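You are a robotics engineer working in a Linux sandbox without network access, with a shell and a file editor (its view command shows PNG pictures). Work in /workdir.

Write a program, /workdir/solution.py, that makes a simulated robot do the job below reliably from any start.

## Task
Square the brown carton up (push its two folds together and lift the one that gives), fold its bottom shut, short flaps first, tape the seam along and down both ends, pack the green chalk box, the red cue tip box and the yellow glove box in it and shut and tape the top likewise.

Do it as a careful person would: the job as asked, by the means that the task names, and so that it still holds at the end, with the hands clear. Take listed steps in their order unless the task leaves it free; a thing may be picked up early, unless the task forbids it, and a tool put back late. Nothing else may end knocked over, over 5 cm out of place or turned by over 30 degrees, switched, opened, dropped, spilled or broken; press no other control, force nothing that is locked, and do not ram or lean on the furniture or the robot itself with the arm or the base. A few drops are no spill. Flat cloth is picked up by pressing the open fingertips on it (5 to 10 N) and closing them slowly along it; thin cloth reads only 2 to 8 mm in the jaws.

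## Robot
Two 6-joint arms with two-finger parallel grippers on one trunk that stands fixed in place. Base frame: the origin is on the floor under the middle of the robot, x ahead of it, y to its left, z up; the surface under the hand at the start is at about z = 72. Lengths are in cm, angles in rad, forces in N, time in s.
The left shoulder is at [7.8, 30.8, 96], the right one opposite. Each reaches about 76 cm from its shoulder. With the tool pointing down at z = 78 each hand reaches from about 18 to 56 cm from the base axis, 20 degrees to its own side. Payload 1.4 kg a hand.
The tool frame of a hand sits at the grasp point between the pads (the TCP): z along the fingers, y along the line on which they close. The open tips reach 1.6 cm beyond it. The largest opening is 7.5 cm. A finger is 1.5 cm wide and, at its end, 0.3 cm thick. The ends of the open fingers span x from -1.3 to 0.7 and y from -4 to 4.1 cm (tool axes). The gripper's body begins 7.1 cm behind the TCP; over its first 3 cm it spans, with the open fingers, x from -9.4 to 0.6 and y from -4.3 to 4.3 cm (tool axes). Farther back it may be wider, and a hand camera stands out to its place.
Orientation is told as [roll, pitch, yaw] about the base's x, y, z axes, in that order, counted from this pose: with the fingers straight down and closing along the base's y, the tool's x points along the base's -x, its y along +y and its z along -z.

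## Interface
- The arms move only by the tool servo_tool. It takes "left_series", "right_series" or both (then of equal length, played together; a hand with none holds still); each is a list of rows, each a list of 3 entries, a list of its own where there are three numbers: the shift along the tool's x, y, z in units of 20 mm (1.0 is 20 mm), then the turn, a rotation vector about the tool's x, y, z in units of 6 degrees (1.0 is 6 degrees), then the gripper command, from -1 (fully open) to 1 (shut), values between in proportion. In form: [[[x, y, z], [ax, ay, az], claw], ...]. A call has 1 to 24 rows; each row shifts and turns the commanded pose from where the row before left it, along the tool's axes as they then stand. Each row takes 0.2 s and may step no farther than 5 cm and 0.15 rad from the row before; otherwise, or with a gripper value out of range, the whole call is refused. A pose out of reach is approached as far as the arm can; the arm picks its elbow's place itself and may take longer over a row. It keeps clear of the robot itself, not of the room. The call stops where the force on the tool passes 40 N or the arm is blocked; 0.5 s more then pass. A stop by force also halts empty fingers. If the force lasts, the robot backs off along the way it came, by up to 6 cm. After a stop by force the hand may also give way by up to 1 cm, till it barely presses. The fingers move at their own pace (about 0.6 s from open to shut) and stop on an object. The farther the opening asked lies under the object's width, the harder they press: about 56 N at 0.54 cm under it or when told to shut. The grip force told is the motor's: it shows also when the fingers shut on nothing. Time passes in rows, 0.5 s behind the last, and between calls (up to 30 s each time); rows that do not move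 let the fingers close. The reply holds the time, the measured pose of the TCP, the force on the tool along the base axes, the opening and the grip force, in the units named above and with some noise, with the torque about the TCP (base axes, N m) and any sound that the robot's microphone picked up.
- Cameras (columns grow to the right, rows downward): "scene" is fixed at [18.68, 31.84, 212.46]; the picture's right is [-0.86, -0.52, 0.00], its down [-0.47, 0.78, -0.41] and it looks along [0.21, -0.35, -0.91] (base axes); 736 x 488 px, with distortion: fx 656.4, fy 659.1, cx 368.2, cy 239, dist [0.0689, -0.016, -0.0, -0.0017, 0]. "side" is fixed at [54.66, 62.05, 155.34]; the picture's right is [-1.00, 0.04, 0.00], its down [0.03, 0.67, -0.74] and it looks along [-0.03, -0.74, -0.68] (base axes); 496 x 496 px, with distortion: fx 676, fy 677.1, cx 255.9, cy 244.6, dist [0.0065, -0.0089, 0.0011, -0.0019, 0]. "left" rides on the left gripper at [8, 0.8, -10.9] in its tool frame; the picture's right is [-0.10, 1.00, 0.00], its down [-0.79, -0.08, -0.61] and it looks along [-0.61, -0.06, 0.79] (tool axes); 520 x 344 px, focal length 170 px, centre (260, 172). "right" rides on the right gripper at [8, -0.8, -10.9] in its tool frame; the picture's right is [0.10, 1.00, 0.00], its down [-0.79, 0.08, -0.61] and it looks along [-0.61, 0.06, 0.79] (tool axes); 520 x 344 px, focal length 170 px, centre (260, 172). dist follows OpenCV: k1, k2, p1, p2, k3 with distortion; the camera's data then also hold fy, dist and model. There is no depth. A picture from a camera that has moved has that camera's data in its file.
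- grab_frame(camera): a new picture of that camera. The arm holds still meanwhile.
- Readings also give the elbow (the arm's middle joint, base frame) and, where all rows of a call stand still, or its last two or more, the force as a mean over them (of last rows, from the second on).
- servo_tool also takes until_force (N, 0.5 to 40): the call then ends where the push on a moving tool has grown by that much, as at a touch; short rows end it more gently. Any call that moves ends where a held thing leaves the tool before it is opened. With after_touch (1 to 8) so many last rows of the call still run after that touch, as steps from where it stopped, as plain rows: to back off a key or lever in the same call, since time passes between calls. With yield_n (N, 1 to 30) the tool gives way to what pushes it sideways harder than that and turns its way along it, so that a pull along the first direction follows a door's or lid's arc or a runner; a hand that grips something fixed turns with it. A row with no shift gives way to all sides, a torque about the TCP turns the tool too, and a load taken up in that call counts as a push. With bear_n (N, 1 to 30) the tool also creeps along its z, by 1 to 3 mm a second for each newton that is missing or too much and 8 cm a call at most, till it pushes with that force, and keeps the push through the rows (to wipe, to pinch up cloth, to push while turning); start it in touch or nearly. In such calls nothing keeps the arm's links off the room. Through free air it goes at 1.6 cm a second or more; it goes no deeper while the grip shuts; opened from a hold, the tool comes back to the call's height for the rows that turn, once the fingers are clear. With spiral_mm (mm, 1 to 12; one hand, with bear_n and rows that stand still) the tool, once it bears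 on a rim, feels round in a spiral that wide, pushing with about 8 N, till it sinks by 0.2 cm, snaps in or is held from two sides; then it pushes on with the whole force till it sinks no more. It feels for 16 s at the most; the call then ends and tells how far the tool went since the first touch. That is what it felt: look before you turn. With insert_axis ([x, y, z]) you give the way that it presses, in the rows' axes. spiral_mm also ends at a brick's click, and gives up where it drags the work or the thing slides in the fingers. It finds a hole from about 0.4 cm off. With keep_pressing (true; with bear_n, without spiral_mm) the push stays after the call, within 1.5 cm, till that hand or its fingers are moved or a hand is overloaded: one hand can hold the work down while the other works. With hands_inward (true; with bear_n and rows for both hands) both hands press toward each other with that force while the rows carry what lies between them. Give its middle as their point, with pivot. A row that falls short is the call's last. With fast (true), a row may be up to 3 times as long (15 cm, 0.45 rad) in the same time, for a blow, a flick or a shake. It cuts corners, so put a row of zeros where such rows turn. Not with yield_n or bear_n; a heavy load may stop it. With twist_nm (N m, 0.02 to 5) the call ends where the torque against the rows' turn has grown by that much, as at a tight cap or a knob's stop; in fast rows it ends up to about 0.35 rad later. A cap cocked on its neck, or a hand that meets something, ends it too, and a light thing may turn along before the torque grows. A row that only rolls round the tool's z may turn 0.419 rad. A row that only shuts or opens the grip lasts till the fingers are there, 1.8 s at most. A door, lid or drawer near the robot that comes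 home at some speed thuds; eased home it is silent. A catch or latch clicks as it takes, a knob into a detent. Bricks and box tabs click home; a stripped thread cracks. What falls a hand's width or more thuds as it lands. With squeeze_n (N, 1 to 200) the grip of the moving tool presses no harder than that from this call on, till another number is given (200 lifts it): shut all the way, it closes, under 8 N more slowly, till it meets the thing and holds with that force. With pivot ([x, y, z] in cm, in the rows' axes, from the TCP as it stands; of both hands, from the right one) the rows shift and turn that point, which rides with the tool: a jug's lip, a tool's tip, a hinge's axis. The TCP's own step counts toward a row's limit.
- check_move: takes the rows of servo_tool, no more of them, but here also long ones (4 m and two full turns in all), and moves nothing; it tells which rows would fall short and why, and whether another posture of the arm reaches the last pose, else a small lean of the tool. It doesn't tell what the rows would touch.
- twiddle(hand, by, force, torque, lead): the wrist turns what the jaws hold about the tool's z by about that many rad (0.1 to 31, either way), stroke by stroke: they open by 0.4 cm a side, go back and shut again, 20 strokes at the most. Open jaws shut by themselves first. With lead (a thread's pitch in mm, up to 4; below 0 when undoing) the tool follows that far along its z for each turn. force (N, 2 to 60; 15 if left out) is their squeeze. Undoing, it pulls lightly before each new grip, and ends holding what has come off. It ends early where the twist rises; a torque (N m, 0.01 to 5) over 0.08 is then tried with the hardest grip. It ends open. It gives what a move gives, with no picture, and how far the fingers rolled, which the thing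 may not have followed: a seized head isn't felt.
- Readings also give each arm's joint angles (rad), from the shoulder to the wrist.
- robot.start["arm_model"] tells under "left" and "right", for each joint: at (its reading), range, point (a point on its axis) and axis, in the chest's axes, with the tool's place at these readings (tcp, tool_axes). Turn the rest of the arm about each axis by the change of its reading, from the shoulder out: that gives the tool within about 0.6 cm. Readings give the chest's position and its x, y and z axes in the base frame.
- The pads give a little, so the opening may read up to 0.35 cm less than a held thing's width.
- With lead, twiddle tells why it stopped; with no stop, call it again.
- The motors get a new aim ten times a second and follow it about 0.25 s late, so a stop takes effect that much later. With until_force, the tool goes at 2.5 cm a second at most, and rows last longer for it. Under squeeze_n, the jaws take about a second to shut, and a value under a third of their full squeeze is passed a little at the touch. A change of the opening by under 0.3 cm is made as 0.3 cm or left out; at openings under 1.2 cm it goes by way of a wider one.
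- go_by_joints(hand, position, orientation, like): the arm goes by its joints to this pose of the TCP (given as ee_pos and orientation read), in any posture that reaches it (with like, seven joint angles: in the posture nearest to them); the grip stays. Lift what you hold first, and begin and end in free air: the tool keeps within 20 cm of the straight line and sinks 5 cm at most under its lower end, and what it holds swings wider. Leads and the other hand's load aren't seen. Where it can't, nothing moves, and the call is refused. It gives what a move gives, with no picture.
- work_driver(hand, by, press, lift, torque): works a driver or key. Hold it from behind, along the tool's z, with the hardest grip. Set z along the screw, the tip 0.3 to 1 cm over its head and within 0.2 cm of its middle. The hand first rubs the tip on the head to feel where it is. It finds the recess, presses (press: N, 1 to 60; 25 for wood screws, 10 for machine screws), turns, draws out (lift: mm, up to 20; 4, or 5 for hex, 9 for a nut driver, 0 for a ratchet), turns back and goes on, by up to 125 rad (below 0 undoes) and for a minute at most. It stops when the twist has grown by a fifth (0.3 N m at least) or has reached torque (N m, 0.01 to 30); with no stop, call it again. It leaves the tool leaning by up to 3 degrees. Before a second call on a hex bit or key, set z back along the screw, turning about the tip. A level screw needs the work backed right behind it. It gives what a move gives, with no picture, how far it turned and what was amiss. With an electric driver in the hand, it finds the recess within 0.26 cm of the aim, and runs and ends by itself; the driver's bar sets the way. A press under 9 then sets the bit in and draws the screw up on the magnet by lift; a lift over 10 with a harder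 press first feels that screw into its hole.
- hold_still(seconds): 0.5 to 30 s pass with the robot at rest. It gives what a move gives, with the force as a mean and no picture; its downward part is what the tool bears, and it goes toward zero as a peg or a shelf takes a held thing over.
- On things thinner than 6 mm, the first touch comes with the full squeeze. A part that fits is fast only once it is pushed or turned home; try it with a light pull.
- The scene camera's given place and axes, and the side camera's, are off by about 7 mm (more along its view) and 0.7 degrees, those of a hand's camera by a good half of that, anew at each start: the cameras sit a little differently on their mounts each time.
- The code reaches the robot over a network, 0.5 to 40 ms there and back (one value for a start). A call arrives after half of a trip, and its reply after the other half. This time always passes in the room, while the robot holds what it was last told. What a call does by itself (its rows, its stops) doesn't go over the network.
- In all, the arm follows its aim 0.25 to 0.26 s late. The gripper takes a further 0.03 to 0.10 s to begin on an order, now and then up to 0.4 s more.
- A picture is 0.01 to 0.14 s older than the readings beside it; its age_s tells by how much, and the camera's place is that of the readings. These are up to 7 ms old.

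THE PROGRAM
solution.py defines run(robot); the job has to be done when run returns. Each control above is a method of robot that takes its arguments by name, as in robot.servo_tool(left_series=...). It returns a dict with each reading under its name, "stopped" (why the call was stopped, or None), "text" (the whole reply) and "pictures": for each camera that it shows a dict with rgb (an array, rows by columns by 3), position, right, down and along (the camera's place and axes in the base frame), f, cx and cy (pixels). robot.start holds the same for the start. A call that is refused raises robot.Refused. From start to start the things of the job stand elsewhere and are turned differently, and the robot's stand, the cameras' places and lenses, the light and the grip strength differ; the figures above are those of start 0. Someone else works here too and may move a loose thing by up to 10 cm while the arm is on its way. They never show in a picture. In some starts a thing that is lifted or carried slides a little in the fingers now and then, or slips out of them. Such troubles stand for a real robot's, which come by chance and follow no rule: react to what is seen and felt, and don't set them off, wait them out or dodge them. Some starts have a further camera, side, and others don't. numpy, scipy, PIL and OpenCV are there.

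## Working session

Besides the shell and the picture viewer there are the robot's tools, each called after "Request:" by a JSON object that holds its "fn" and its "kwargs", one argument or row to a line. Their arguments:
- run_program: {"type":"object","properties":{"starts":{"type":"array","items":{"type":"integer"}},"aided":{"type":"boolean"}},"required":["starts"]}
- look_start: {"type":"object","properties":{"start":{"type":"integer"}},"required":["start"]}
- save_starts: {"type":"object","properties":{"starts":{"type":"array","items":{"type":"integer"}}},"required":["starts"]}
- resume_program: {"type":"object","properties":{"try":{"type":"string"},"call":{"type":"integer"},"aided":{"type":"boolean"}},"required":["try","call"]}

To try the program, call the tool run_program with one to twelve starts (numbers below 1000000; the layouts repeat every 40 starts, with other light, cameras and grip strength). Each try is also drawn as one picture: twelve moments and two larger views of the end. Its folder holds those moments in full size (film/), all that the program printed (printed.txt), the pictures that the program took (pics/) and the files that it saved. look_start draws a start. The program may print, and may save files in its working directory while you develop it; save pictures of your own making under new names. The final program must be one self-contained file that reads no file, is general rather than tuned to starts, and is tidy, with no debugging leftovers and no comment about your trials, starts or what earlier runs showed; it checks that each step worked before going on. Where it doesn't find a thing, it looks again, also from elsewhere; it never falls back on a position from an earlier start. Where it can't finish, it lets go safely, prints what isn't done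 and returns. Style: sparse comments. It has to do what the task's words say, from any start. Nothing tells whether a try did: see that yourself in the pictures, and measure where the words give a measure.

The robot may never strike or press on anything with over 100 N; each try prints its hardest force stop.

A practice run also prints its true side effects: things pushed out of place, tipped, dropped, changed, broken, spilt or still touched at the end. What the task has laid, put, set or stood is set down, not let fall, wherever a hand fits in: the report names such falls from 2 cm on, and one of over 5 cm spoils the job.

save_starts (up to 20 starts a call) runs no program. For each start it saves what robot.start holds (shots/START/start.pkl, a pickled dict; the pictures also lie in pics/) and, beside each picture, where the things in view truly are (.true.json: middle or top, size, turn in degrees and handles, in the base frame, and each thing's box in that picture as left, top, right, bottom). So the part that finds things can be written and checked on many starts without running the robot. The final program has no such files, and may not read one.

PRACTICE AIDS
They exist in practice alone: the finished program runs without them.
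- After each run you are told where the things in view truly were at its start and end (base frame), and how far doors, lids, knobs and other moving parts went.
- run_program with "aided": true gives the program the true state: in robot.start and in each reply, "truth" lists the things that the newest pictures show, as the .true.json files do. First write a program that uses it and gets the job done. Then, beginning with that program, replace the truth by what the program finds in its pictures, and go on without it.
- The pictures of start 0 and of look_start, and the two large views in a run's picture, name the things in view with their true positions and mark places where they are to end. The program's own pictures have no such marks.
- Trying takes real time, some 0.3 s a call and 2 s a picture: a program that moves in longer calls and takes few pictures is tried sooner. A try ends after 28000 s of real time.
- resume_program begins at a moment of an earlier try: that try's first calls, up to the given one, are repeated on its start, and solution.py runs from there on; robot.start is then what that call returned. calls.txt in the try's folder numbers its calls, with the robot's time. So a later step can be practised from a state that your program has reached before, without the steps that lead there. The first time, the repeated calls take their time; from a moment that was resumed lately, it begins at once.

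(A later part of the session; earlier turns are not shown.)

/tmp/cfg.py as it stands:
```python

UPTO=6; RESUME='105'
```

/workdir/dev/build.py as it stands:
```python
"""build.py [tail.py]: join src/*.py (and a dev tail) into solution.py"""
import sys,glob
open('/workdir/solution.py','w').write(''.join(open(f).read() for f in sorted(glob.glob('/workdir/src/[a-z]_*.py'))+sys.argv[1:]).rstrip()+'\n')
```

View /workdir/v/a.jpg

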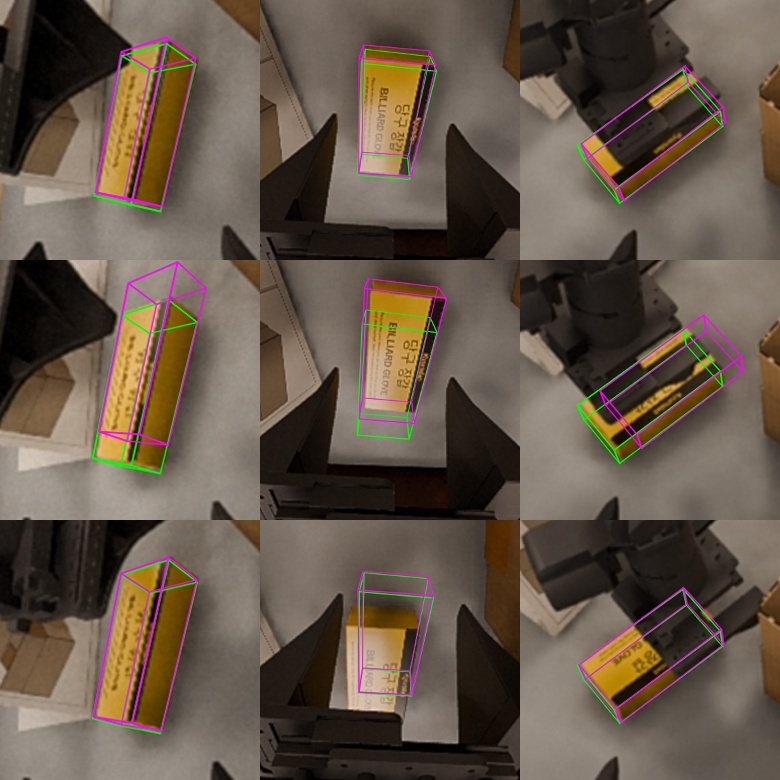

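```bash
cd /workdir; wc -l src/*.py; cat dev/all.sh; cat dev/mk.sh; ls runs | tail -5
```

```text
   346 src/a_geo.py
   272 src/b_arm.py
   131 src/c_see.py
   181 src/d_fit.py
   192 src/e_things.py
   713 src/f_steps.py
   205 src/g_bench.py
   529 src/h_job.py
  2569 total
#!/bin/bash
# all.sh UPTO starts... : dry runs on both cpus
cd /workdir; export UPTO=$1; shift; printf '%s\n' "$@" | xargs -P2 -n1 dev/py dev/dry.py 2>&1 | sort -n
#!/bin/bash
# mk.sh [UPTO] [RESUME run] : build solution.py with the dev tail
cd /workdir; echo -e "\nUPTO=${1:-99}; RESUME='${2:-}'" > /tmp/cfg.py; python3 dev/build.py dev/tail.py /tmp/cfg.py "${@:3}"; python3 -m py_compile solution.py
105_start99
106_start99
107_start99
108_start99
109_start99
```

```bash
cd /workdir; cat src/h_job.py
```

```text
# ---------------------------------------------------------------- the job

def cheapest(poses, cost, check, tries=25, enough=.9):
    """The cheapest pose for which check gives room enough; each that fails makes those like it dearer."""
    scaled, dear, best = poses * np.resize([1, 1, .2], poses.shape[1]), cost.copy(), (-np.inf, None)
    for _ in range(tries):
        i = dear.argmin()
        if dear[i] > 1e5:
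            break
        spare = check(poses[i])
        best = max(best, (5 * min(spare, enough) - cost[i] / 10, poses[i]), key=lambda entry: entry[0])
        if spare >= enough:
            break
        dear += min(2 + 3 * (enough - spare), 10) * np.exp(-((scaled - scaled[i]) ** 2).sum(1) / 18)
        dear[i] = np.inf
    if best[1] is None:
        raise Trouble('there is no room on the table')
    return best[1]


def least(plans, enough=0):
    """The least room in a row of plans; those after one that has too little are not made."""
    spare = 3
    for plan in plans:
        spare = min(spare, plan().room)
        if spare < enough:
            break
    return spare


def reach(poses):
    return np.min([norm(poses[..., :2] - BASE[h][:2], axis=-1) for h in HANDS], 0)


def unless(allowed):
    return np.where(allowed, 0, 1e6)


class Job:
    def __init__(self, robot):
        self.arms = Arms(robot)
        self.bench = Bench(self.arms)
        self.work = self.home = None

    # ------------------------------------------------------------ doing a step

    def get_ready(self, plan, thing):
        arms, bench, hands = self.arms, self.bench, list(plan.ready)
        hulls = {h: hull(chain(h, joints(h, way.p, way.R)[0]), way.opening or 0, arms.load[h].balls) for h, way in plan.ready.items()}
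        hands.sort(key=lambda h: -apart(hulls[h], arms.hull(OTHER[h])))
        first, sweep = hands[0], np.vstack([plan.sweep, hulls[hands[0]]])
        if apart(sweep, arms.hull(OTHER[first])) < 4.5:
            bench.watch(OTHER[first], thing, sweep)
        bench.go(first, plan.ready[first])
        if hands[1:] and bench.go(hands[1], plan.ready[hands[1]]):
            arms.travel(first, plan.ready[first], bench.blocks())

    def perform(self, thing, planner):
        """Plan a step, go to its start, make sure that the thing still lies there, and act."""
        off = np.inf
        for _ in range(4):
            plan = planner()
            if plan.room < -1.2:
                raise Trouble('the arms have no room for it')
            self.get_ready(plan, thing)
            if off > 2:
                off = self.bench.glance(thing)
                if off is None:
                    before = thing.but([])
                    self.bench.look(thing)
                    off = max(before.gap(thing.x), 1)
                if off > .6:
                    continue
            try:
                return plan.act(self.arms)
            except Trouble:
                for h, way in plan.ready.items():
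                    SHUNNED[h].append(way.R)
                raise
        raise Trouble(f'the {thing.name} does not stay in place')

    def step(self, thing, planner, doubt=1.5):
        """Do a step on a thing and look at what has come of it."""
        expected = self.perform(thing, planner)
        if expected is not None:
            thing.x = expected.x
        self.bench.look(thing, doubt)

    def recover(self, thing):
        """Let go, put back what is still held, and look for what has slipped out."""
        arms, bench, things = self.arms, self.bench, [thing]
        arms.wait(1)
        for h, load in arms.load.items():
            if load.thing and arms.width(h) < .8:
                load.thing.x, arms.load[h] = load.thing.carried(load.origin, *arms.pose(h)), EMPTY
                things += [load.thing] * (load.thing is not thing)
        arms.let_go()
        for h in filter(arms.carrying, HANDS):
            bench.set_down(h)
        for thing in things:
            bench.look(thing, 3)

    def until(self, done, act, thing, tries=3):
        """Act till it is done, recovering from trouble."""
        why = 'it does not get there'
        for _ in range(tries):
            if done():
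                return
            try:
                act()
            except Trouble as trouble:
                why = str(trouble)
                print('Trouble:', why)
                self.recover(thing())
        if not done():
            raise Trouble(why)

    def tip(self, planner):
        """Tip the carton by a quarter turn, and see how far it has gone over."""
        bench, carton = self.bench, self.bench.carton
        further = [carton.tipped().tipped()] if isinstance(carton, Standing) else []
        try:
            tipped = self.perform(carton, lambda: planner(carton, bench.blocks(carton)))
        except Trouble:
            self.arms.let_go()
            bench.identify(carton, carton.tipped(), *further)
            raise
        bench.identify(tipped, carton, *further)

    def standing_up(self, carton, blocks):
        return standing_up(carton, self.work, blocks, self.bench.safe)

    # ------------------------------------------------------------ choosing places

    def grid(self, back, along, turns):
        """Poses given by their distances from the table's edges."""
        back, along, turns = combinations(back, along, turns)
        return np.c_[(self.bench.corner + np.c_[back, along] @ self.bench.inward)[:, :2], turns]

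    def loose_boxes(self):
        return [box for box in self.bench.boxes if not box.floor]

    def crowding(self, points):
        """The cost of the boxes that would have to give way to the points."""
        deep = np.array([np.maximum(1.2 - distance(points, box.blocks()).min(-1), 0) for box in self.loose_boxes()])
        return (12 * (deep > .4) + 3 * deep).sum(0)

    def blocking(self, zone):
        return [box for box in self.loose_boxes() if distance(zone, box.blocks()).min() < .8]

    def slides(self, box, blocks):
        """Places to which a box can slide without meeting anything."""
        poses = self.grid(np.arange(4, 48, 2), np.arange(4, 70, 2), [box.x[2]])
        poses = poses[(box.gap(poses) > 1.5) & (box.gap(poses) < 36) & (self.bench.inside(box.outline(poses)).min((1, 2)) > 1)]
        return poses[box.meeting(box.toward(poses, 10), blocks[1:], .4) < .15]

    def lifts(self, box, blocks):
        """Free places to which a box could be lifted."""
        poses = self.grid(np.arange(4, 38, 2.5), np.arange(4, 100, 2.5), box.x[2] + vec(1, 45, 90, -45))
        poses = poses[(reach(poses) < 54) & (reach(box.x) < 60) & (self.bench.inside(box.outline(poses)).min((1, 2)) > .5)]
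        return poses[distance(box.outline(poses), blocks[1:]).min(1) > 1]

    def parking(self, box, zone, blocks):
        """A place for a box that is clear of the zone and within reach, or None."""
        def clear(points):
            return distance((points - (poses * [1, 1, 0] + TABLE * Z)[:, None]) @ spin(2, poses[:, 2] * DEG), box.parts()).min(1)

        def check(x):
            return (sliding if x[2] == box.x[2] else lifting)(box, x, blocks).room

        poses = np.vstack([self.slides(box, blocks), self.lifts(box, blocks)])
        poses = poses[(clear(zone) > 1.6) & (reach(poses) < 70)]
        if len(poses):
            cost = (norm(poses[:, :2] - box.x[:2], axis=1) / 3 + 6 * (poses[:, 2] != box.x[2]) + np.maximum(reach(poses) - 48, 0) / 3
                    + np.maximum(30 - poses[:, 0], 0) + np.maximum(24 - norm(poses[:, :2] - self.home.x[:2] - [8, 0], axis=1), 0)
                    + np.maximum(3 - clear(zone), 0) + 4 * np.maximum(3 - clear(Standing(np.zeros(8)).outline(self.work)), 0))
            goal = cheapest(poses, cost, check, 10)
            return goal if check(goal) > 0 else None

    def clearing(self, zone):
        """The moves that take the boxes out of the zone, or None."""
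        for order in itertools.permutations(self.blocking(zone)):
            moves = []
            for i, box in enumerate(order):
                goal = self.parking(box, zone, self.bench.blocks(*order[:i + 1]) + [
                    grown(b, .6) for other, x in moves for b in other.but(x).blocks()])
                if goal is None:
                    break
                moves.append((box, goal))
            else:
                return moves

    def squaring_zone(self, x):
        """Points that the flat carton passes on its way to x, and where the left fingers need room there."""
        carton = self.bench.carton
        fingers = vec([-13.5, 0, 1], [-15, -2, 1], [-15, 2, 1], [-17, -1, 1], [-13.5, -4, 1], [-13.5, 4, 1], [1, -15, 1])
        return np.concatenate([carton.outline(carton.x[:3] + u * (x - carton.x[:3])) for u in (.33, .66, 1)]
                              + [place(x * [1, 1, 0] + TABLE * Z, spin(2, x[..., 2] * DEG), fingers)], -2)

    def room_to_square(self, carton, blocks):
        return least([lambda: overfolding(shoved(carton).but(30, 3), blocks), lambda: squaring(carton, blocks),
                      lambda: self.standing_up(shoved(carton).but(88, 3), blocks)], -1)

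    def squaring_place(self):
        bench, carton, boxes = self.bench, self.bench.carton, self.loose_boxes()
        dx, dy, turned = combinations(np.arange(-14, 17, 2), np.arange(-16, 19, 2), np.arange(-18, 73, 6))
        poses = carton.x[:3] + np.c_[dx, dy, turned]
        at, e = poses * [1, 1, 0] + TABLE * Z, heading(poses[:, 2])
        feet = np.stack([at - 14 * e, at + 29 * e, at - 12 * np.cross(Z, e)], 1)
        clear_of_plate = np.min([(at + along * e - aside * np.cross(Z, e))[:, 0] for along, aside in ((25.5, 12.6), (0, 28))], 0) > 15.5
        poses = poses[clear_of_plate & (feet[:, 1, 0] > 18.5) & (bench.inside(feet).min((1, 2)) > 1) & (abs(poses[:, 2] + 120) < 26)]
        zone, others = self.squaring_zone(poses), bench.blocks(carton, *boxes)[1:]
        behind = poses * [1, 1, 0] + (TABLE + 1) * Z + 32 * heading(poses[:, 2])
        gap, now = carton.gap(poses), intrusion(self.squaring_zone(carton.x[:3]), others)
        cost = (gap / 3 + 3 * (gap > 0) + self.crowding(zone) + np.maximum(abs(poses[:, 2] + 122) - 9, 0) / 3
                + np.maximum(bench.inside(poses * [1, 1, 0])[:, 0] - 20, 0) + np.maximum(5 - distance(behind, others), 0)
                + np.maximum(3 - distance(carton.outline(poses), others).min(1), 0) + unless(intrusion(zone, others) < 1.2 * now + .1))

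        def check(x):
            zone = self.squaring_zone(x)
            blocks = bench.blocks(carton, *self.blocking(zone))
            spare = self.room_to_square(carton.but(x), blocks)
            if spare > 0 and carton.gap(x):
                spare = min(spare, dragging(carton, x, blocks).room)
            return min(spare, -1) if spare > 0 and self.clearing(zone) is None else spare

        return cheapest(poses, cost, check, 40)

    def way_to(self, x):
        """Points that the standing carton passes on its way to x."""
        now = self.bench.carton.x
        carton = Standing([*now[:2], x[2] + wrap(now[2] - x[2], 180), 0, 0, 0, 0, 0])
        return np.vstack([carton.outline(pose) for pose in carton.toward(x, 4)])

    def room_to_close(self, carton, gone, enough=0):
        """The least room in folding and taping the carton where it stands, once these other things are gone."""
        bench, gun, plain = self.bench, self.bench.gun, carton.but([0, 0, 0, 0, 0], 3)
        shorts, longs = plain.but([92, 92], 4), plain.but([92, 92, 50, 50], 4)
        blocks, bare = bench.blocks(bench.carton, *gone), bench.blocks(bench.carton, gun, *gone)
        return least([lambda: taping(longs, bare), lambda: folding_shorts(plain, blocks),
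                      lambda: folding_long(shorts, 2, blocks), lambda: folding_long(shorts.but(50, 6), 3, blocks),
                      lambda: taking(gun.but(self.gun_place(longs, bare)), bare + longs.blocks())]
                     + [lambda: rolling(plain, blocks), lambda: rolling(plain.tipped(), blocks)] * (not carton.upright), enough)

    def working_place(self):
        """Where the carton can be shut and taped either way up; the arms do it best on a line across the table."""
        bench, carton = self.bench, Standing(np.zeros(8))
        poses = self.grid(np.arange(10, 29, 1.5), np.arange(14, 46, 1.5), np.arange(130, 156, 2.5))
        far, left, feet = poses[:, :2] @ heading(-45)[:2], poses[:, :2] @ heading(45)[:2], carton.outline(poses)
        cost = (abs(left - np.interp(far, [24, 30, 36, 42], [31, 29, 24.5, 18.5])) / 1.5 + abs(far - 34.5) / 2
                + abs(poses[:, 2] - np.interp(far, [24, 33, 38, 42], [147, 140, 140, 145])) / 3 + self.crowding(feet)
                + 2 * np.maximum(4 - distance(feet, bench.gun.blocks()).min(1), 0) + unless(bench.safe(feet) > 1))

        def check(x):
            spare = min(self.room_to_close(Standing([*x, 0, 0, 0, 0, 0], upright), bench.boxes, -2)
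                        for upright in {bench.carton.upright, True})
            return -1 if spare > 0 and self.work is not None and self.clearing(self.way_to(x)) is None else spare

        return cheapest(poses, cost, check, 20, 1)

    def gun_place(self, carton, blocks):
        """The nearest place from which the gun can be picked up and where it is out of the carton's way."""
        bench, gun = self.bench, self.bench.gun
        dx, dy, turned = combinations(np.arange(-4, 25, 2), np.arange(-16, 21, 2), np.arange(-90, 11, 10))
        poses = gun.x + np.c_[dx, dy, turned]
        grasp = poses[:, 0] + (spin(2, poses[:, 2] * DEG) @ HOLD[0])[:, 0]
        poses = poses[(grasp > 20) & (grasp < 36) & (abs(poses[:, 2] + 85) < 45)]
        gap = distance(gun.outline(poses), carton.blocks()[:4]).min(1)
        cost = (gun.gap(poses) / 2 + 2 * np.maximum(6 - gap, 0)
                + unless((gap > 1) & (gun.meeting(gun.toward(poses, 3), blocks[1:], 1.5) < .3) & (bench.safe(gun.outline(poses)) > 0)))
        return cheapest(poses, cost, lambda x: taking(gun.but(x), blocks + carton.blocks()).room, 80, 1.3)

    # ------------------------------------------------------------ the steps

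    def slide(self, box, goal):
        before, goal = box.but([]), box.x + (goal - box.x) * min(1, 18 / norm(goal[:2] - box.x[:2]))
        self.step(box, lambda: sliding(box, goal, self.bench.blocks(box)), 2)
        if norm(box.at - before.at) < norm(goal[:2] - before.x[:2]) / 3:
            box.pressure = 10

    def clear(self, zone):
        """Take the boxes out of the zone, as far as there are places for them."""
        moves = []

        def done():
            moves[:] = self.clearing(zone) or []
            return not moves

        def act():
            box, goal = moves[0]
            if goal[2] == box.x[2]:
                return self.slide(box, goal)
            self.bench.set_down(*self.perform(box, lambda: lifting(box, goal, self.bench.blocks(box))))
            self.bench.look(box)

        self.until(done, act, lambda: moves[0][0], 6)

    def square(self):
        bench, carton, tried = self.bench, self.bench.carton, []

        def planner():
            if carton.x[3] > 14:
                return overfolding(carton, bench.blocks(carton))
            return squaring(carton, bench.blocks(carton), (0, .1, -.1)[len(tried) % 3], 35 if len(tried) > 1 else 32)

        def act():
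            if carton.x[3] > 14:
                cramped = planner().room < -.5
            else:
                cramped = self.room_to_square(carton, bench.blocks(carton)) < (.8 if len(tried) > 2 else .3)
            if cramped:
                goal = self.squaring_place()
                self.clear(self.squaring_zone(goal))
                if carton.gap(goal) > 2:
                    return self.step(carton, lambda: dragging(carton, goal, bench.blocks(carton)))
            try:
                self.step(carton, planner)
            finally:
                tried.append(carton.x[3])

        self.until(lambda: carton.x[3] > 76, act, lambda: carton, 20)

    def drag(self, goal):
        bench = self.bench
        self.step(bench.carton, lambda: shifting(bench.carton, goal, bench.blocks(bench.carton), bench.safe))

    def shift(self, spare=.6):
        """Drag the standing carton toward the working place till it stands well."""
        bench = self.bench

        def act():
            self.clear(self.way_to(self.work))
            self.drag(self.work)

        with suppress(Trouble):
            self.until(lambda: self.workable(bench.carton, spare), act, lambda: bench.carton, 3)

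    def workable(self, carton, spare):
        bench = self.bench
        if abs(carton.x[3]) > 10 or bench.safe(carton.outline()) < -1:
            return False
        return carton.gap(self.work) < 2 or self.room_to_close(carton, [], spare) > spare

    def stand_up(self):
        bench = self.bench
        if self.clearing(self.way_to(self.work)) is None:
            self.work = self.working_place()
        self.clear(self.way_to(self.work))

        def act():
            self.square()
            self.tip(self.standing_up)

        self.until(lambda: isinstance(bench.carton, Standing), act, lambda: bench.carton)
        self.shift()

    def move_gun(self, goal, good, tries=7):
        gun = self.bench.gun

        def act():
            pose = goal()
            self.step(gun, lambda: better(way(gun, pose, self.bench.blocks(gun)) for way in (nudging, hauling)), 2)

        self.until(good, act, lambda: gun, tries)

    def fold(self):
        bench, carton, tried = self.bench, self.bench.carton, []
        if carton.upright:
            self.work = self.working_place()

        def act():
            k = 2 if carton.x[6] < 36 else 3
            if carton.x[6:].min() < 25:
                self.shift(.3)
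            if carton.x[4:6].min() > 85:
                return self.step(carton, lambda: folding_long(carton, k, bench.blocks(carton)))
            tried.append(True)
            if len(tried) % 2 == 0 and carton.x[6:].max() < 8:
                self.step(carton, lambda: spreading(carton, bench.blocks(carton)))
            self.step(carton, lambda: folding_shorts(carton, bench.blocks(carton)))

        self.until(lambda: carton.x[4:6].min() > 85 and carton.x[6:].min() > 36, act, lambda: carton, 9)

    def tape(self):
        """Tape the seam, and once more while the strip has not sounded and looked whole."""
        bench, gun, carton, passes = self.bench, self.bench.gun, self.bench.carton, []

        def goal():
            return self.gun_place(carton, bench.blocks(gun, carton))

        def act():
            bench.look(gun)
            self.move_gun(goal, lambda: taking(gun, bench.blocks(gun)).room > .4 or gun.gap(goal()) < 1.5)
            self.perform(gun, lambda: taking(gun, bench.blocks(gun)))
            sounded = self.perform(carton, lambda: taping(carton, bench.blocks(carton), bench.slip))
            bench.set_down('right')
            bench.look(carton)
            seam, ends = np.split(bench.tape_seen(carton), [4])
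            passes.append(int(sounded) + int(seam.min() > 0 and ends.min() > -.5))
            if not done():
                carton.x[6:] = 50

        def done():
            return sum(passes) >= 2 and passes[-1] > 0

        self.until(done, act, lambda: carton, 7)

    def room_to_turn(self, carton):
        blocks = self.bench.blocks(self.bench.carton)
        return least([lambda: rolling(carton, blocks)] + [lambda: rolling(carton.tipped(), blocks)] * isinstance(carton, Standing))

    def turning_place(self):
        bench, carton = self.bench, self.bench.carton
        blocks, work = bench.blocks(carton), Standing([*self.work, 0, 0, 0, 0, 0])
        home = (work if isinstance(carton, Standing) else work.tipped()).x[:3]
        poses = home + np.transpose(combinations(np.arange(-8, 7, 2), np.arange(-8, 13, 2), (-10, -5, 0, 5, 10)))
        cost = (carton.gap(poses) / 4 + carton.but(home).gap(poses) / 2 + 10 * carton.meeting(carton.toward(poses, 3), blocks[1:])
                + unless(bench.inside(poses * [1, 1, 0]).min(1) > min(bench.inside(home * [1, 1, 0]).min(), 10) - 1))
        return cheapest(poses, cost, lambda x: min(self.room_to_turn(carton.but(x)), hoisting(carton, x, blocks).room + .6))

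    def turn_over(self):
        bench = self.bench

        def act():
            carton = bench.carton
            self.clear(carton.tipped().outline())
            if self.room_to_turn(carton) < .2:
                goal = self.turning_place()
                if carton.gap(goal) > 1.5:
                    return self.step(carton, lambda: hoisting(carton, goal, bench.blocks(carton)))
            self.tip(rolling)

        self.until(lambda: bench.carton.upright, act, lambda: bench.carton, 9)

    def packing_places(self, box):
        """Where the carton and a box have to be for one hand to take the box and lower it in, or else to get nearer to that."""
        bench, carton, most = self.bench, self.bench.carton, 52 if SLOTS[box.paint][0] else 46
        blocks = bench.blocks(carton, box)
        stands = np.vstack([carton.x[:3], self.grid((12, 15), np.arange(16, 70, 3), [carton.x[2]])])
        stands = stands[carton.meeting(carton.toward(stands, 6), bench.blocks(carton)[1:] + [UNDER_PLATE]) < .15]
        spots = self.slides(box, blocks)
        spots = np.vstack([box.x, spots[box.gap(spots) < 18]])
        i, j = combinations(range(len(stands)), range(len(spots)))
        paths = np.linspace(box.at + Z, spots * [1, 1, 0] + (TABLE + 1) * Z, 8, axis=1)
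        clear = np.array([distance(paths, carton.but(x).blocks()[:4]) for x in stands])
        far, barred = [], []
        for h in HANDS:
            stand, spot, out = ((x - BASE[h]) * [1, 1, 0] for x in (stands[i], spots[j], box.x))
            far.append(np.maximum(norm(stand, axis=1) - most + 2, 0) + np.maximum(norm(spot, axis=1) - most, 0) * np.where(j, 1.5, 1))
            barred.append(5 * max(norm(out) - 74, 0) + (norm(out) > 64) * np.maximum(19 - abs(np.cross(stand, unit(out))[:, 2]), 0) * 2)
        cost = (6 * (i > 0) + carton.gap(stands)[i] / 4 + 4 * (j > 0) + box.gap(spots)[j] / 6 + np.min(far, 0) + np.min(barred, 0)
                + (j > 0) * (unless(clear.min(2).ravel() > 4.5) + np.maximum(9 - clear[..., -1].ravel(), 0)))

        def check(x):
            there = carton.but(x[:3])
            spare = packing(there, box.but(x[3:]), blocks).room
            return min(max(spare, -.5), 2 * sliding(box, x[3:], blocks + there.blocks()).room - 1) if box.gap(x[3:]) else spare

        found = cheapest(np.c_[stands[i], spots[j]], cost, check, 40, .6)
        return found[:3], found[3:]

    def lower_in(self, box, h, ways):
        arms = self.arms
        self.bench.go(h, ways[0])
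        arms.move(step=1.2, **{h: ways[1:-1]})
        arms.move(step=.7, **{h: ways[-1]})
        if arms.width(h) < 2.3 or (arms.pose(h)[0] - ways[-1].p)[2] > 2:
            raise Trouble(f'the {box.name} has not gone in')
        box.floor, arms.load[h] = SLOTS[box.paint][1], EMPTY
        arms.grip(h, arms.width(h) + .9)
        arms.move(step=1.5, **{h: ways[-2::-1]})

    def pack(self, box):
        bench = self.bench

        def planner():
            return packing(bench.carton, box, bench.blocks(bench.carton, box))

        def act():
            if planner().room < .3:
                stand, spot = self.packing_places(box)
                if bench.carton.gap(stand) > 1.5:
                    return self.drag(stand)
                if box.gap(spot) > 1:
                    return self.slide(box, spot)
            self.lower_in(box, *self.perform(box, planner))

        bench.look(box)
        self.until(lambda: box.floor, act, lambda: bench.carton if box.floor else box, 12)

    def put_gun_back(self):
        """Under the plate it can hardly be turned, so it is lined up in front of that first; the roll's rim has to stay clear."""
        gun, home = self.bench.gun, self.home
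        goal = min(vec(max(home.x[0], 15.4), *home.x[1:]), vec(home.x[0], min(home.x[1], -42.5), home.x[2]), key=home.gap)
        before = vec(max(goal[0], 20), *goal[1:])
        self.bench.look(gun)
        with suppress(Trouble):
            self.move_gun(lambda: goal if gun.gap(before) < 3.5 or gun.x[0] < 18 else before, lambda: gun.near(home.x, 3.3, 15), 5)
        self.move_gun(lambda: goal, lambda: gun.near(home.x, 4.2, 22), 6)

    def begin(self):
        self.bench.survey()
        self.home, self.work = self.bench.gun.but([]), self.working_place()

    def rest(self):
        for h in HANDS:
            self.bench.go(h, TOUR[h][-1])

    def steps(self):
        return [('finding the things', self.begin), ('squaring the carton up', self.square), ('standing it up', self.stand_up),
                ('folding its bottom shut', self.fold), ('taping its bottom', self.tape), ('turning it over', self.turn_over),
                *((f'packing the {box.name}', lambda box=box: self.pack(box)) for box in self.bench.boxes),
                ('folding its top shut', self.fold), ('taping its top', self.tape),
                ('putting the tape gun back', self.put_gun_back), ('drawing the hands back', self.rest)]


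def run(robot):
    job = Job(robot)
    steps = job.steps()
    for i, (name, step) in enumerate(steps):
        try:
            step()
        except Trouble as trouble:
            print(f'Stopped while {name}: {trouble}. Not done:', '; '.join(name for name, _ in steps[i:]))
            job.arms.let_go()
            return
    print('The carton is packed and taped.')
```

```bash
cd /workdir; cat src/g_bench.py src/c_see.py
```

```text
# ---------------------------------------------------------------- keeping track of the table

# Joint angles from which the hand cameras see the table from many sides; the last ones are the arms' rest.
TOUR = {'left': vec([.21, -.35, 2.18, .69, .85, -1.83], [.31, .71, .62, 1.42, .96, -1.59], [.74, -.03, 1.65, 1.06, 1.61, -1.8],
                    [1.1, -.55, 2.46, .4, 2.14, -1.68], [.4, -.05, 1.74, .76, 1.26, .23], [.51, .72, .58, 1.35, 1.24, -.08],
                    [.12, .48, 1.13, 1.41, .8, 1.74], [.33, -.47, 2.37, .36, 1.07, 1.66], [1.04, -.6, 2.5, .19, 1.72, 1.39],
                    [.15, .28, 1.3, 1.18, 1.33, -.3], [.05, 0, 1.65, 1.15, 1, -.2]),
        'right': vec([.19, -.09, 1.63, 1.09, 1.33, -.15], [1.05, -.56, 2.17, .99, 2.1, -.2], [.95, -.4, 1.98, 1.4, 2.12, 1.71],
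                     [.1, .23, 1.27, 1.41, 1.56, 1.88], [-.56, -.05, 1.85, 1.32, .7, 1.82], [-.6, -.2, 1.7, 1.5, 1.6, 1.5],
                     [-.5, .05, 1.45, 1.5, 1.6, -1.5], [.13, .43, 1.09, 1.36, 1.5, -1.88], [.71, -.46, 2.12, .91, 1.95, -1.86],
                     [-.57, -.5, 2.1, 1.19, .88, -1.77], [-.35, -.1, 1.72, 1.35, .95, -.7])}
UNSEEN = block(vec(70, 0, 85), 55 * X, 150 * Y, 13 * Z)
EYE, GAZE = vec(8, 0, -10.9), unit(vec(-.22, 0, 1))


class Bench:
    """What lies where."""

    def __init__(self, arms):
        self.arms, self.eyes, self.white = arms, Eyes(arms), {}
        self.carton, self.gun, self.boxes = Lying([0, 0, -135, 2]), Gun([0, 0, -45]), [Box(paint) for paint in BOXES]
        self.fixed, self.loose, self.sights = [TOP, UNSEEN], [], []
        self.scene = vec(*arms.robot.start['pictures']['scene']['position'])

    def blocks(self, *without):
        without += tuple(load.thing for load in self.arms.load.values())
        return self.fixed + [grown(b, .6) for thing in self.loose if thing not in without and not thing.floor for b in thing.blocks()]

    def inside(self, points):
        """How far points lie from the table's front edge and from its left one."""
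        return (points - self.corner) @ self.inward.T

    def safe(self, points):
        return self.inside(points).min((-1, -2)) + 2

    def go(self, h, goal):
        """Take a hand somewhere; tells whether the other one had to give way."""
        try:
            return self.arms.travel(h, goal, self.blocks())
        except NoWay:
            self.arms.travel(OTHER[h], TOUR[OTHER[h]][-1], self.blocks())
            self.arms.travel(h, goal, self.blocks())
            return True

    def set_down(self, h, way=None):
        """Set down what a hand holds, by default where it was taken."""
        arms, load = self.arms, self.arms.load[h]
        way = way or load.origin
        self.go(h, Way(way.p + 7 * Z, way.R))
        arms.move(step=1.5, **{h: Way(way.p + 1.5 * Z)})
        arms.move(step=.4, **{h: Way(way.p - .3 * Z)})
        arms.load[h], load.thing.x = EMPTY, load.thing.carried(load.origin, *way[:2])
        arms.move(rows=2, **{h: Way()})
        arms.grip(h, way.opening)
        arms.move(**{h: Way(way.p + 7 * Z)})

    def tour(self):
        arms, views = self.arms, []
        for h in HANDS:
            p = arms.goal(h)[0]
            arms.move(**{h: Way(vec(*p[:2], max(p[2], 103.5)) + 3 * unit((BASE[h] - p) * [1, 1, 0]))})
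        for h in HANDS:
            arms.travel(h, TOUR[h][-1], [UNSEEN])
        for h in HANDS:
            for angles in TOUR[h]:
                arms.travel(h, angles, [UNSEEN])
                views.append(self.eyes.shoot(h))
        return views + [self.eyes.shoot('scene')]

    def survey(self):
        views = self.tour()
        points = self.eyes.calibrate(views)
        for camera in (*HANDS, 'scene'):
            plain = np.vstack([cv2.remap(view.rgb, np.float32(view.project(GRID[25:55, 50:90])), None, 1).reshape(-1, 3)
                               for view in views if view.camera == camera]).astype(float)
            self.white[camera] = np.median(plain[(plain.min(1) > 70) & (plain.max(1) < 1.3 * plain.min(1))], 0)
        sights = [Sight(view, self.white[view.camera]) for view in views]
        self.corner, away = table_corner(sights)
        self.furnish(away, leaflet(points))
        back, along = np.moveaxis(self.inside(GRID), -1, 0)
        table = (back > 0) & (back < 42) & (along > 0)
        for thing, where in ((self.carton, table & (along < 60)), (self.gun, table & (along > 45) & (GRID[..., 1] < -20) & (GRID[..., 0] > 7)),
                             *((box, table & (along < 35)) for box in self.boxes)):
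            self.find(thing, sights, where)
            self.loose.append(thing)
        self.fence()

    def furnish(self, away, tent):
        """Beyond the table's left edge there is a rail, and at its back the leaflet."""
        along = np.cross(away, Z)
        self.inward = np.array([away, along])
        self.fixed = [TOP, block(self.corner + 30 * away - 30.5 * along, 90 * away, 30 * along, 9 * Z)] + (
            tent or [block(self.corner + 50 * away + 40 * along, 12 * away, 30 * along, 27 * Z)])

    def fence(self):
        """What lies beyond the gun is not part of the job."""
        away, along = self.inward
        self.fixed.append(block(self.corner + 40 * away + (self.inside(self.gun.at)[1] + 42) * along, 40 * away, 30 * along, 7 * Z))

    def search(self, thing, sights, where):
        blocks = self.blocks(thing)[1:]
        at = peak(np.where(where, heat(sights, thing.paint, thing.height, blocks), np.float32(-1)), thing.across)
        sights = sorted(sights, key=lambda sight: -sight.shows(at + thing.height * Z, thing.across / 2))[:6]
        tries = [fit(sights, thing.shape, [*(at - thing.ahead * heading(yaw))[:2], yaw, *thing.x[3:]],
                     2.5 * vec(*thing.spread), blocks, 10) for yaw in thing.x[2] + vec(*thing.turns)]
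        return fit(sights, thing.shape, max(tries, key=lambda found: found.score).x, thing.spread, blocks)

    def find(self, thing, sights, where):
        found = self.search(thing, sights, where)
        thing.x = found.x
        if found.fill < thing.least:
            self.look(thing)

    def glance(self, thing, doubt=1, around=False):
        """Find a thing anew from where the hands are; gives how far off it was, or None if it is not seen well."""
        sights = self.sights = [Sight(self.eyes.shoot(camera), self.white[camera]) for camera in (*HANDS, 'scene')]
        found = fit(sights, thing.shape, thing.x, doubt * vec(*thing.spread), self.blocks(thing)[1:])
        if around and (found.fill < thing.least + .15 or thing.gap(found.x) > 3):
            other = self.search(thing, sights, norm(GRID - thing.at - thing.ahead * thing.axes[:, 0], axis=-1) < 16)
            found = other if other.score > found.score + 3 else found
        trusted = np.inf if around else 3 if found.seen > 1.2 else 1.2
        if found.fill < thing.least or found.seen < .5 or thing.gap(found.x) > trusted:
            return None
        off, thing.x = thing.gap(found.x), found.x
        return off

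    def slip(self):
        """How far the roller of the held gun is from where it should be, in the gun's axes."""
        def shape(x):
            Q = axes @ spin(1, x[:, 3] * DEG)
            return {'roll': (p + x[:, :3] @ axes.T)[:, None, None] + (GUN_PAINTS['roll'] - HOLD[0]) @ np.swapaxes(Q, 1, 2)[:, None]}

        (p, R), load = self.arms.pose('right'), self.arms.load['right']
        axes, sights = R @ HOLD[1].T, [Sight(self.eyes.shoot(h), self.white[h], False) for h in HANDS]
        found = fit(sights, shape, np.zeros(4), (.5, .3, 1, 2))
        if found.fill < .4 or self.arms.width('right') < 1.2:
            raise Trouble('the gun is not in the fingers as it was taken')
        off = found.x[:3] + (spin(1, found.x[3] * DEG) - np.eye(3)) @ (ROLLER - HOLD[0])
        if norm(off) > 2.2:
            self.arms.load['right'] = load._replace(origin=load.origin._replace(p=load.origin.p - self.gun.axes @ found.x[:3]))
            raise Trouble('the gun has slid in the fingers')
        return off

    def tape_seen(self, carton):
        """What the last pictures say for tape (up to 1) or against it: at four spots of the seam, and down the two ends."""
        u, v, top = carton.side(0)[0], carton.side(2)[0], carton.at + carton.top * Z
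        spots = [(top + along * u, Z) for along in (-8.5, -3, 3, 8.5)] + [(top + 11.4 * out - 1.8 * Z, out) for out in (u, -u)]
        votes = [[cv2.remap(sight.map('tape'), np.float32([sight.view.project(spot + np.outer((-1, 0, 1), v))]), None, 1).mean()
                  for sight in self.sights if unit(sight.view.C - spot) @ out > .2] for spot, out in spots]
        return vec(*(max(filter(None, row), default=0) for row in votes))

    def watch(self, h, thing, avoid=NOTHING, variant=0):
        """Take a hand to where its camera sees a thing and the scene camera still does."""
        arms, point = self.arms, thing.at + thing.height * Z + thing.ahead * thing.axes[:, 0]
        R = cone(-Z, (0, 15, 30, 45, 60), 8)
        i, far = combinations(range(len(R)), vec(20, 27, 36) + thing.across)
        R, gaze = R[i], R[i] @ GAZE
        P = point - far[:, None] * gaze - R @ EYE
        wanted = unit(heading(SIDE[h] * (70 + 40 * variant)) - 1.3 * Z)
        rays = (thing.outline() + thing.height / 2 * Z - P[:, None]) @ R - EYE
        missed = (abs(np.arctan2(-rays[..., 0], rays[..., 2]) / DEG - 11) > 17).mean(1)
        cost = (3 * (1 - gaze @ wanted) + .2 * norm(joints(h, P, R)[0] - arms.aim[h], axis=1) + 4 * missed
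                + (far - thing.across > 30) / 2 + np.maximum(SIDE[h] * P[:, 1], 0) / 12)
        load = arms.load[h]
        options = rate(h, [Stage(P, R, self.blocks() + [PLATE], 7.5, 0 * Z, load.balls)], cost, 200)
        hulls, line = options.hulls[0], unit(self.scene - point)
        aside = (norm(np.cross(hulls[..., :3] - point, line), axis=-1) - hulls[..., 3]).min(1)
        spare = np.minimum(options.room, apart(hulls, np.vstack([arms.hull(OTHER[h]), avoid])) - 3.5)
        best = (1.5 * worth(spare) - options.cost + .15 * np.minimum(aside, thing.across)).argmax()
        i = options.index[best]
        goal = Way(P[i], R[i], None if load.weight else 7.5) if spare[best] > 0 else TOUR[h][-1]
        self.go(h, goal)

    def look(self, thing, doubt=1.5):
        """Look at a thing with all cameras, and again from elsewhere if it is not seen well."""
        for variant in (0, -1, 1):
            for h in HANDS:
                try:
                    self.watch(h, thing, variant=variant)
                except Trouble:
                    self.arms.let_go()
            if self.glance(thing, doubt, True) is not None:
                return
        raise Trouble(f'the {thing.name} is not to be seen')

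    def identify(self, *states):
        """Find out in which of these states the carton is; the first one is expected.

        It has the same outline either way up, and only the tape tells which it is."""
        def adopt(carton):
            self.loose[self.loose.index(self.carton)] = self.carton = carton

        adopt(states[0])
        for h in HANDS:
            with suppress(Trouble):
                self.watch(h, self.carton)
        seen = self.glance(self.carton, 2, True) is not None
        fits = [fit(self.sights, state.shape, state.x, 3 * vec(*state.spread), self.blocks(self.carton)[1:]) for state in states]
        best = np.argmax([found.score + (300 * self.tape_seen(state.but(found.x))[:4].mean() if state.taped else 0)
                          for state, found in zip(states, fits)])
        if best or not seen:
            adopt(states[best].but(fits[best].x))
            self.look(self.carton, 2)

# ---------------------------------------------------------------- pictures

SAG = vec(0, .5, .2, 0, 0, 0) * DEG


class View:
    """A picture and the place of its camera."""

    def __init__(self, camera, picture):
        self.camera, self.rgb, self.C = camera, picture['rgb'], vec(*picture['position'])
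        self.A = frame(vec(*picture['along']), x=vec(*picture['right']))
        self.f, self.centre = vec(picture['f'], picture.get('fy', picture['f'])), vec(picture['cx'], picture['cy']) - .5
        self.dist = vec(*picture.get('dist', [0] * 5))
        self.told = self.C, self.A

    def project(self, points):
        local = (points - self.C) @ self.A
        flat = local[..., :2] / np.maximum(local[..., 2:], .5)
        r = np.minimum((flat ** 2).sum(-1, keepdims=True), 1)
        flat = flat * (1 + r * (self.dist[0] + r * self.dist[1]) + 2 * flat @ self.dist[[3, 2], None]) + r * self.dist[[3, 2]]
        return np.clip(flat * self.f + self.centre, -8000, 8000)

    def rays(self, pixels):
        flat = cv2.undistortPoints(((pixels - self.centre) / self.f).reshape(-1, 1, 2), np.eye(3), self.dist)[:, 0]
        return unit(np.c_[flat, np.ones(len(flat))])

    def features(self):
        grey = cv2.resize(cv2.cvtColor(self.rgb, cv2.COLOR_RGB2GRAY), None, fx=2, fy=2, interpolation=cv2.INTER_CUBIC)
        mask = np.full(grey.shape, 255, np.uint8)
        if self.camera in HANDS:
            mask[280:, 220:820] = 0
        spots, looks = cv2.SIFT_create(2500, contrastThreshold=.012).detectAndCompute(grey, mask)
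        small = [i for i, spot in enumerate(spots) if spot.size < 16]
        pixels = np.array([spots[i].pt for i in small]) / 2 - .375
        return self.rays(pixels), np.sqrt(looks / looks.sum(1, keepdims=True))[small]


def matches(views):
    """Spots seen in two views: both views' numbers, and the rays to the spot in their cameras' axes."""
    features, found = [view.features() for view in views], []
    for i, (rays, looks) in enumerate(features):
        for j, (others, likes) in enumerate(features[:i]):
            alike = looks @ likes.T
            own, best = np.arange(len(rays)), alike.argmax(1)
            first, mutual = alike[own, best], alike.argmax(0)[best] == own
            alike[own, best] = 0
            good = np.nonzero(mutual & (1 - first < .6 * (1 - alike.max(1))))[0][:150]
            if len(good) >= 8:
                found.append((np.full(len(good), i), np.full(len(good), j), rays[good], others[best[good]]))
    return [np.concatenate(column) for column in zip(*found)]


def miss(base, a, b):
    """By how much (rad) two rays from cameras that lie `base` apart fail to meet."""
    na, nb = np.cross(base, a), np.cross(base, b)
    return (na * b).sum(1) / np.sqrt((na ** 2).sum(1) + (nb ** 2).sum(1) + 1e-9)


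class Eyes:
    """Takes pictures, and finds from them how the joints and cameras differ from what the robot reads."""

    def __init__(self, arms):
        self.arms, self.mount, self.fix = arms, {}, {camera: np.zeros(6) for camera in (*HANDS, 'scene')}
        self.home = {h: arms.angles(h) for h in HANDS}
        for h in HANDS:
            view, c = View(h, arms.robot.start['pictures'][h]), chain(h, self.home[h])
            self.mount[h] = (view.C - c.P) @ c.R, c.R.T @ view.A

    def locate(self, view, fix, offset=0, shift=0):
        C, A = view.told
        if view.camera in HANDS:
            h, (at, axes) = view.camera, self.mount[view.camera]
            c = chain(h, joints(h, C - A @ axes.T @ at + SHIFT[h], A @ axes.T)[0] + OFFSET[h] + offset)
            C, A = c.P + shift + c.R @ at, c.R @ axes
        return C + (A @ fix[..., :3, None])[..., 0], A @ Rotation.from_rotvec(fix[..., 3:]).as_matrix()

    def shoot(self, camera):
        view = View(camera, self.arms.robot.grab_frame(camera=camera)['pictures'][camera])
        view.C, view.A = self.locate(view, self.fix[camera])
        view.arms = {h: (self.arms.angles(h) - OFFSET[h], self.arms.width(h), self.arms.load[h].balls) for h in HANDS}
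        return view

    def calibrate(self, views):
        """Fit the joints' offsets and the cameras' mounts to the views; gives the points that they share."""
        I, J, first, second = matches(views)
        arm = np.r_[.3, .3, .4, [.4 * DEG] * 3, vec(.3, .25, .3, 2.5, 2.5, 2.5) * DEG, .45, .45, .15]
        spread = np.r_[arm, arm, .7, .7, 1, [.7 * DEG] * 3, np.tile(vec(.15, .1, .1, .2, .25, .25) * DEG, len(views))]

        def errors(x, camera):
            """The fingertips are read nearly right at the start, whatever the offsets."""
            x = (x * spread)[..., 15 * (*HANDS, 'scene').index(camera):]
            if camera == 'scene':
                return x[..., :6], 0, 0
            offset, home = x[..., 6:12] + SAG, self.home[camera]
            return x[..., :6], offset, x[..., 12:15] + chain(camera, home).P - chain(camera, home + offset).P

        def cameras(x):
            known, play = {camera: errors(x, camera) for camera in self.fix}, (x * spread)[..., 36:]
            found = [self.locate(view, fix, offset + play[..., 6 * i:6 * i + 6], shift)
                     for i, view in enumerate(views) for fix, offset, shift in [known[view.camera]]]
            return [np.stack(column) for column in zip(*found)]

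        x, sharp = np.zeros(len(spread)), np.array([view.f[0] for view in views])
        weight = np.sqrt(2 / (sharp[I] ** -2 + sharp[J] ** -2))
        for tolerance in np.r_[np.geomspace(12, .4, 14), [.4] * 4]:
            (C, A), (moved, turned) = cameras(x), cameras(x + 1e-4 * np.eye(len(x)))
            turns = rotvec((turned @ np.swapaxes(A, 1, 2)[:, None]).reshape(-1, 3, 3)).reshape(moved.shape)
            G = np.swapaxes(np.concatenate([moved - C[:, None], turns], -1), 1, 2).reshape(-1, len(x)) / 1e-4
            base, a, b = C[I] - C[J], (A[I] @ first[..., None])[..., 0], (A[J] @ second[..., None])[..., 0]
            error = miss(base, a, b)
            slopes = [np.transpose([miss(*vary(1e-5 * e)) - error for e in np.eye(3)]) / 1e-5 for vary in (
                lambda e: (base + e, a, b), lambda e: (base, a + np.cross(e, a), b), lambda e: (base, a, b + np.cross(e, b)))]
            trust = weight / (1 + (error * weight / tolerance) ** 2) / (2.5 * tolerance)
            columns = np.c_[6 * I[:, None] + np.arange(6), 6 * J[:, None] + np.arange(6)]
            D = coo_matrix(((np.hstack([slopes[0], slopes[1], -slopes[0], slopes[2]]) * trust[:, None]).ravel(),
                            (np.arange(len(I)).repeat(12), columns.ravel())), (len(I), len(G))).tocsr()
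            x -= np.linalg.solve(G.T @ (D.T @ D @ G) + np.eye(len(x)), G.T @ (D.T @ (error * trust)) + x)
        good = abs(error * weight) < .8
        if good.sum() < 500:
            raise Trouble('the pictures have too little in common')
        for camera in self.fix:
            self.fix[camera], offset, shift = errors(x, camera)
            if camera in HANDS:
                self.arms.correct(camera, offset, shift)
        for view, *found in zip(views, C, A):
            view.C, view.A = found
        across = np.cross(a, b)
        near, far = ((np.cross(ray, base) * across).sum(1) / (across ** 2).sum(1) for ray in (b, a))
        return (C[I] + near[:, None] * a)[good & (norm(across, axis=1) > .2) & (near > 5) & (far > 5)]
```

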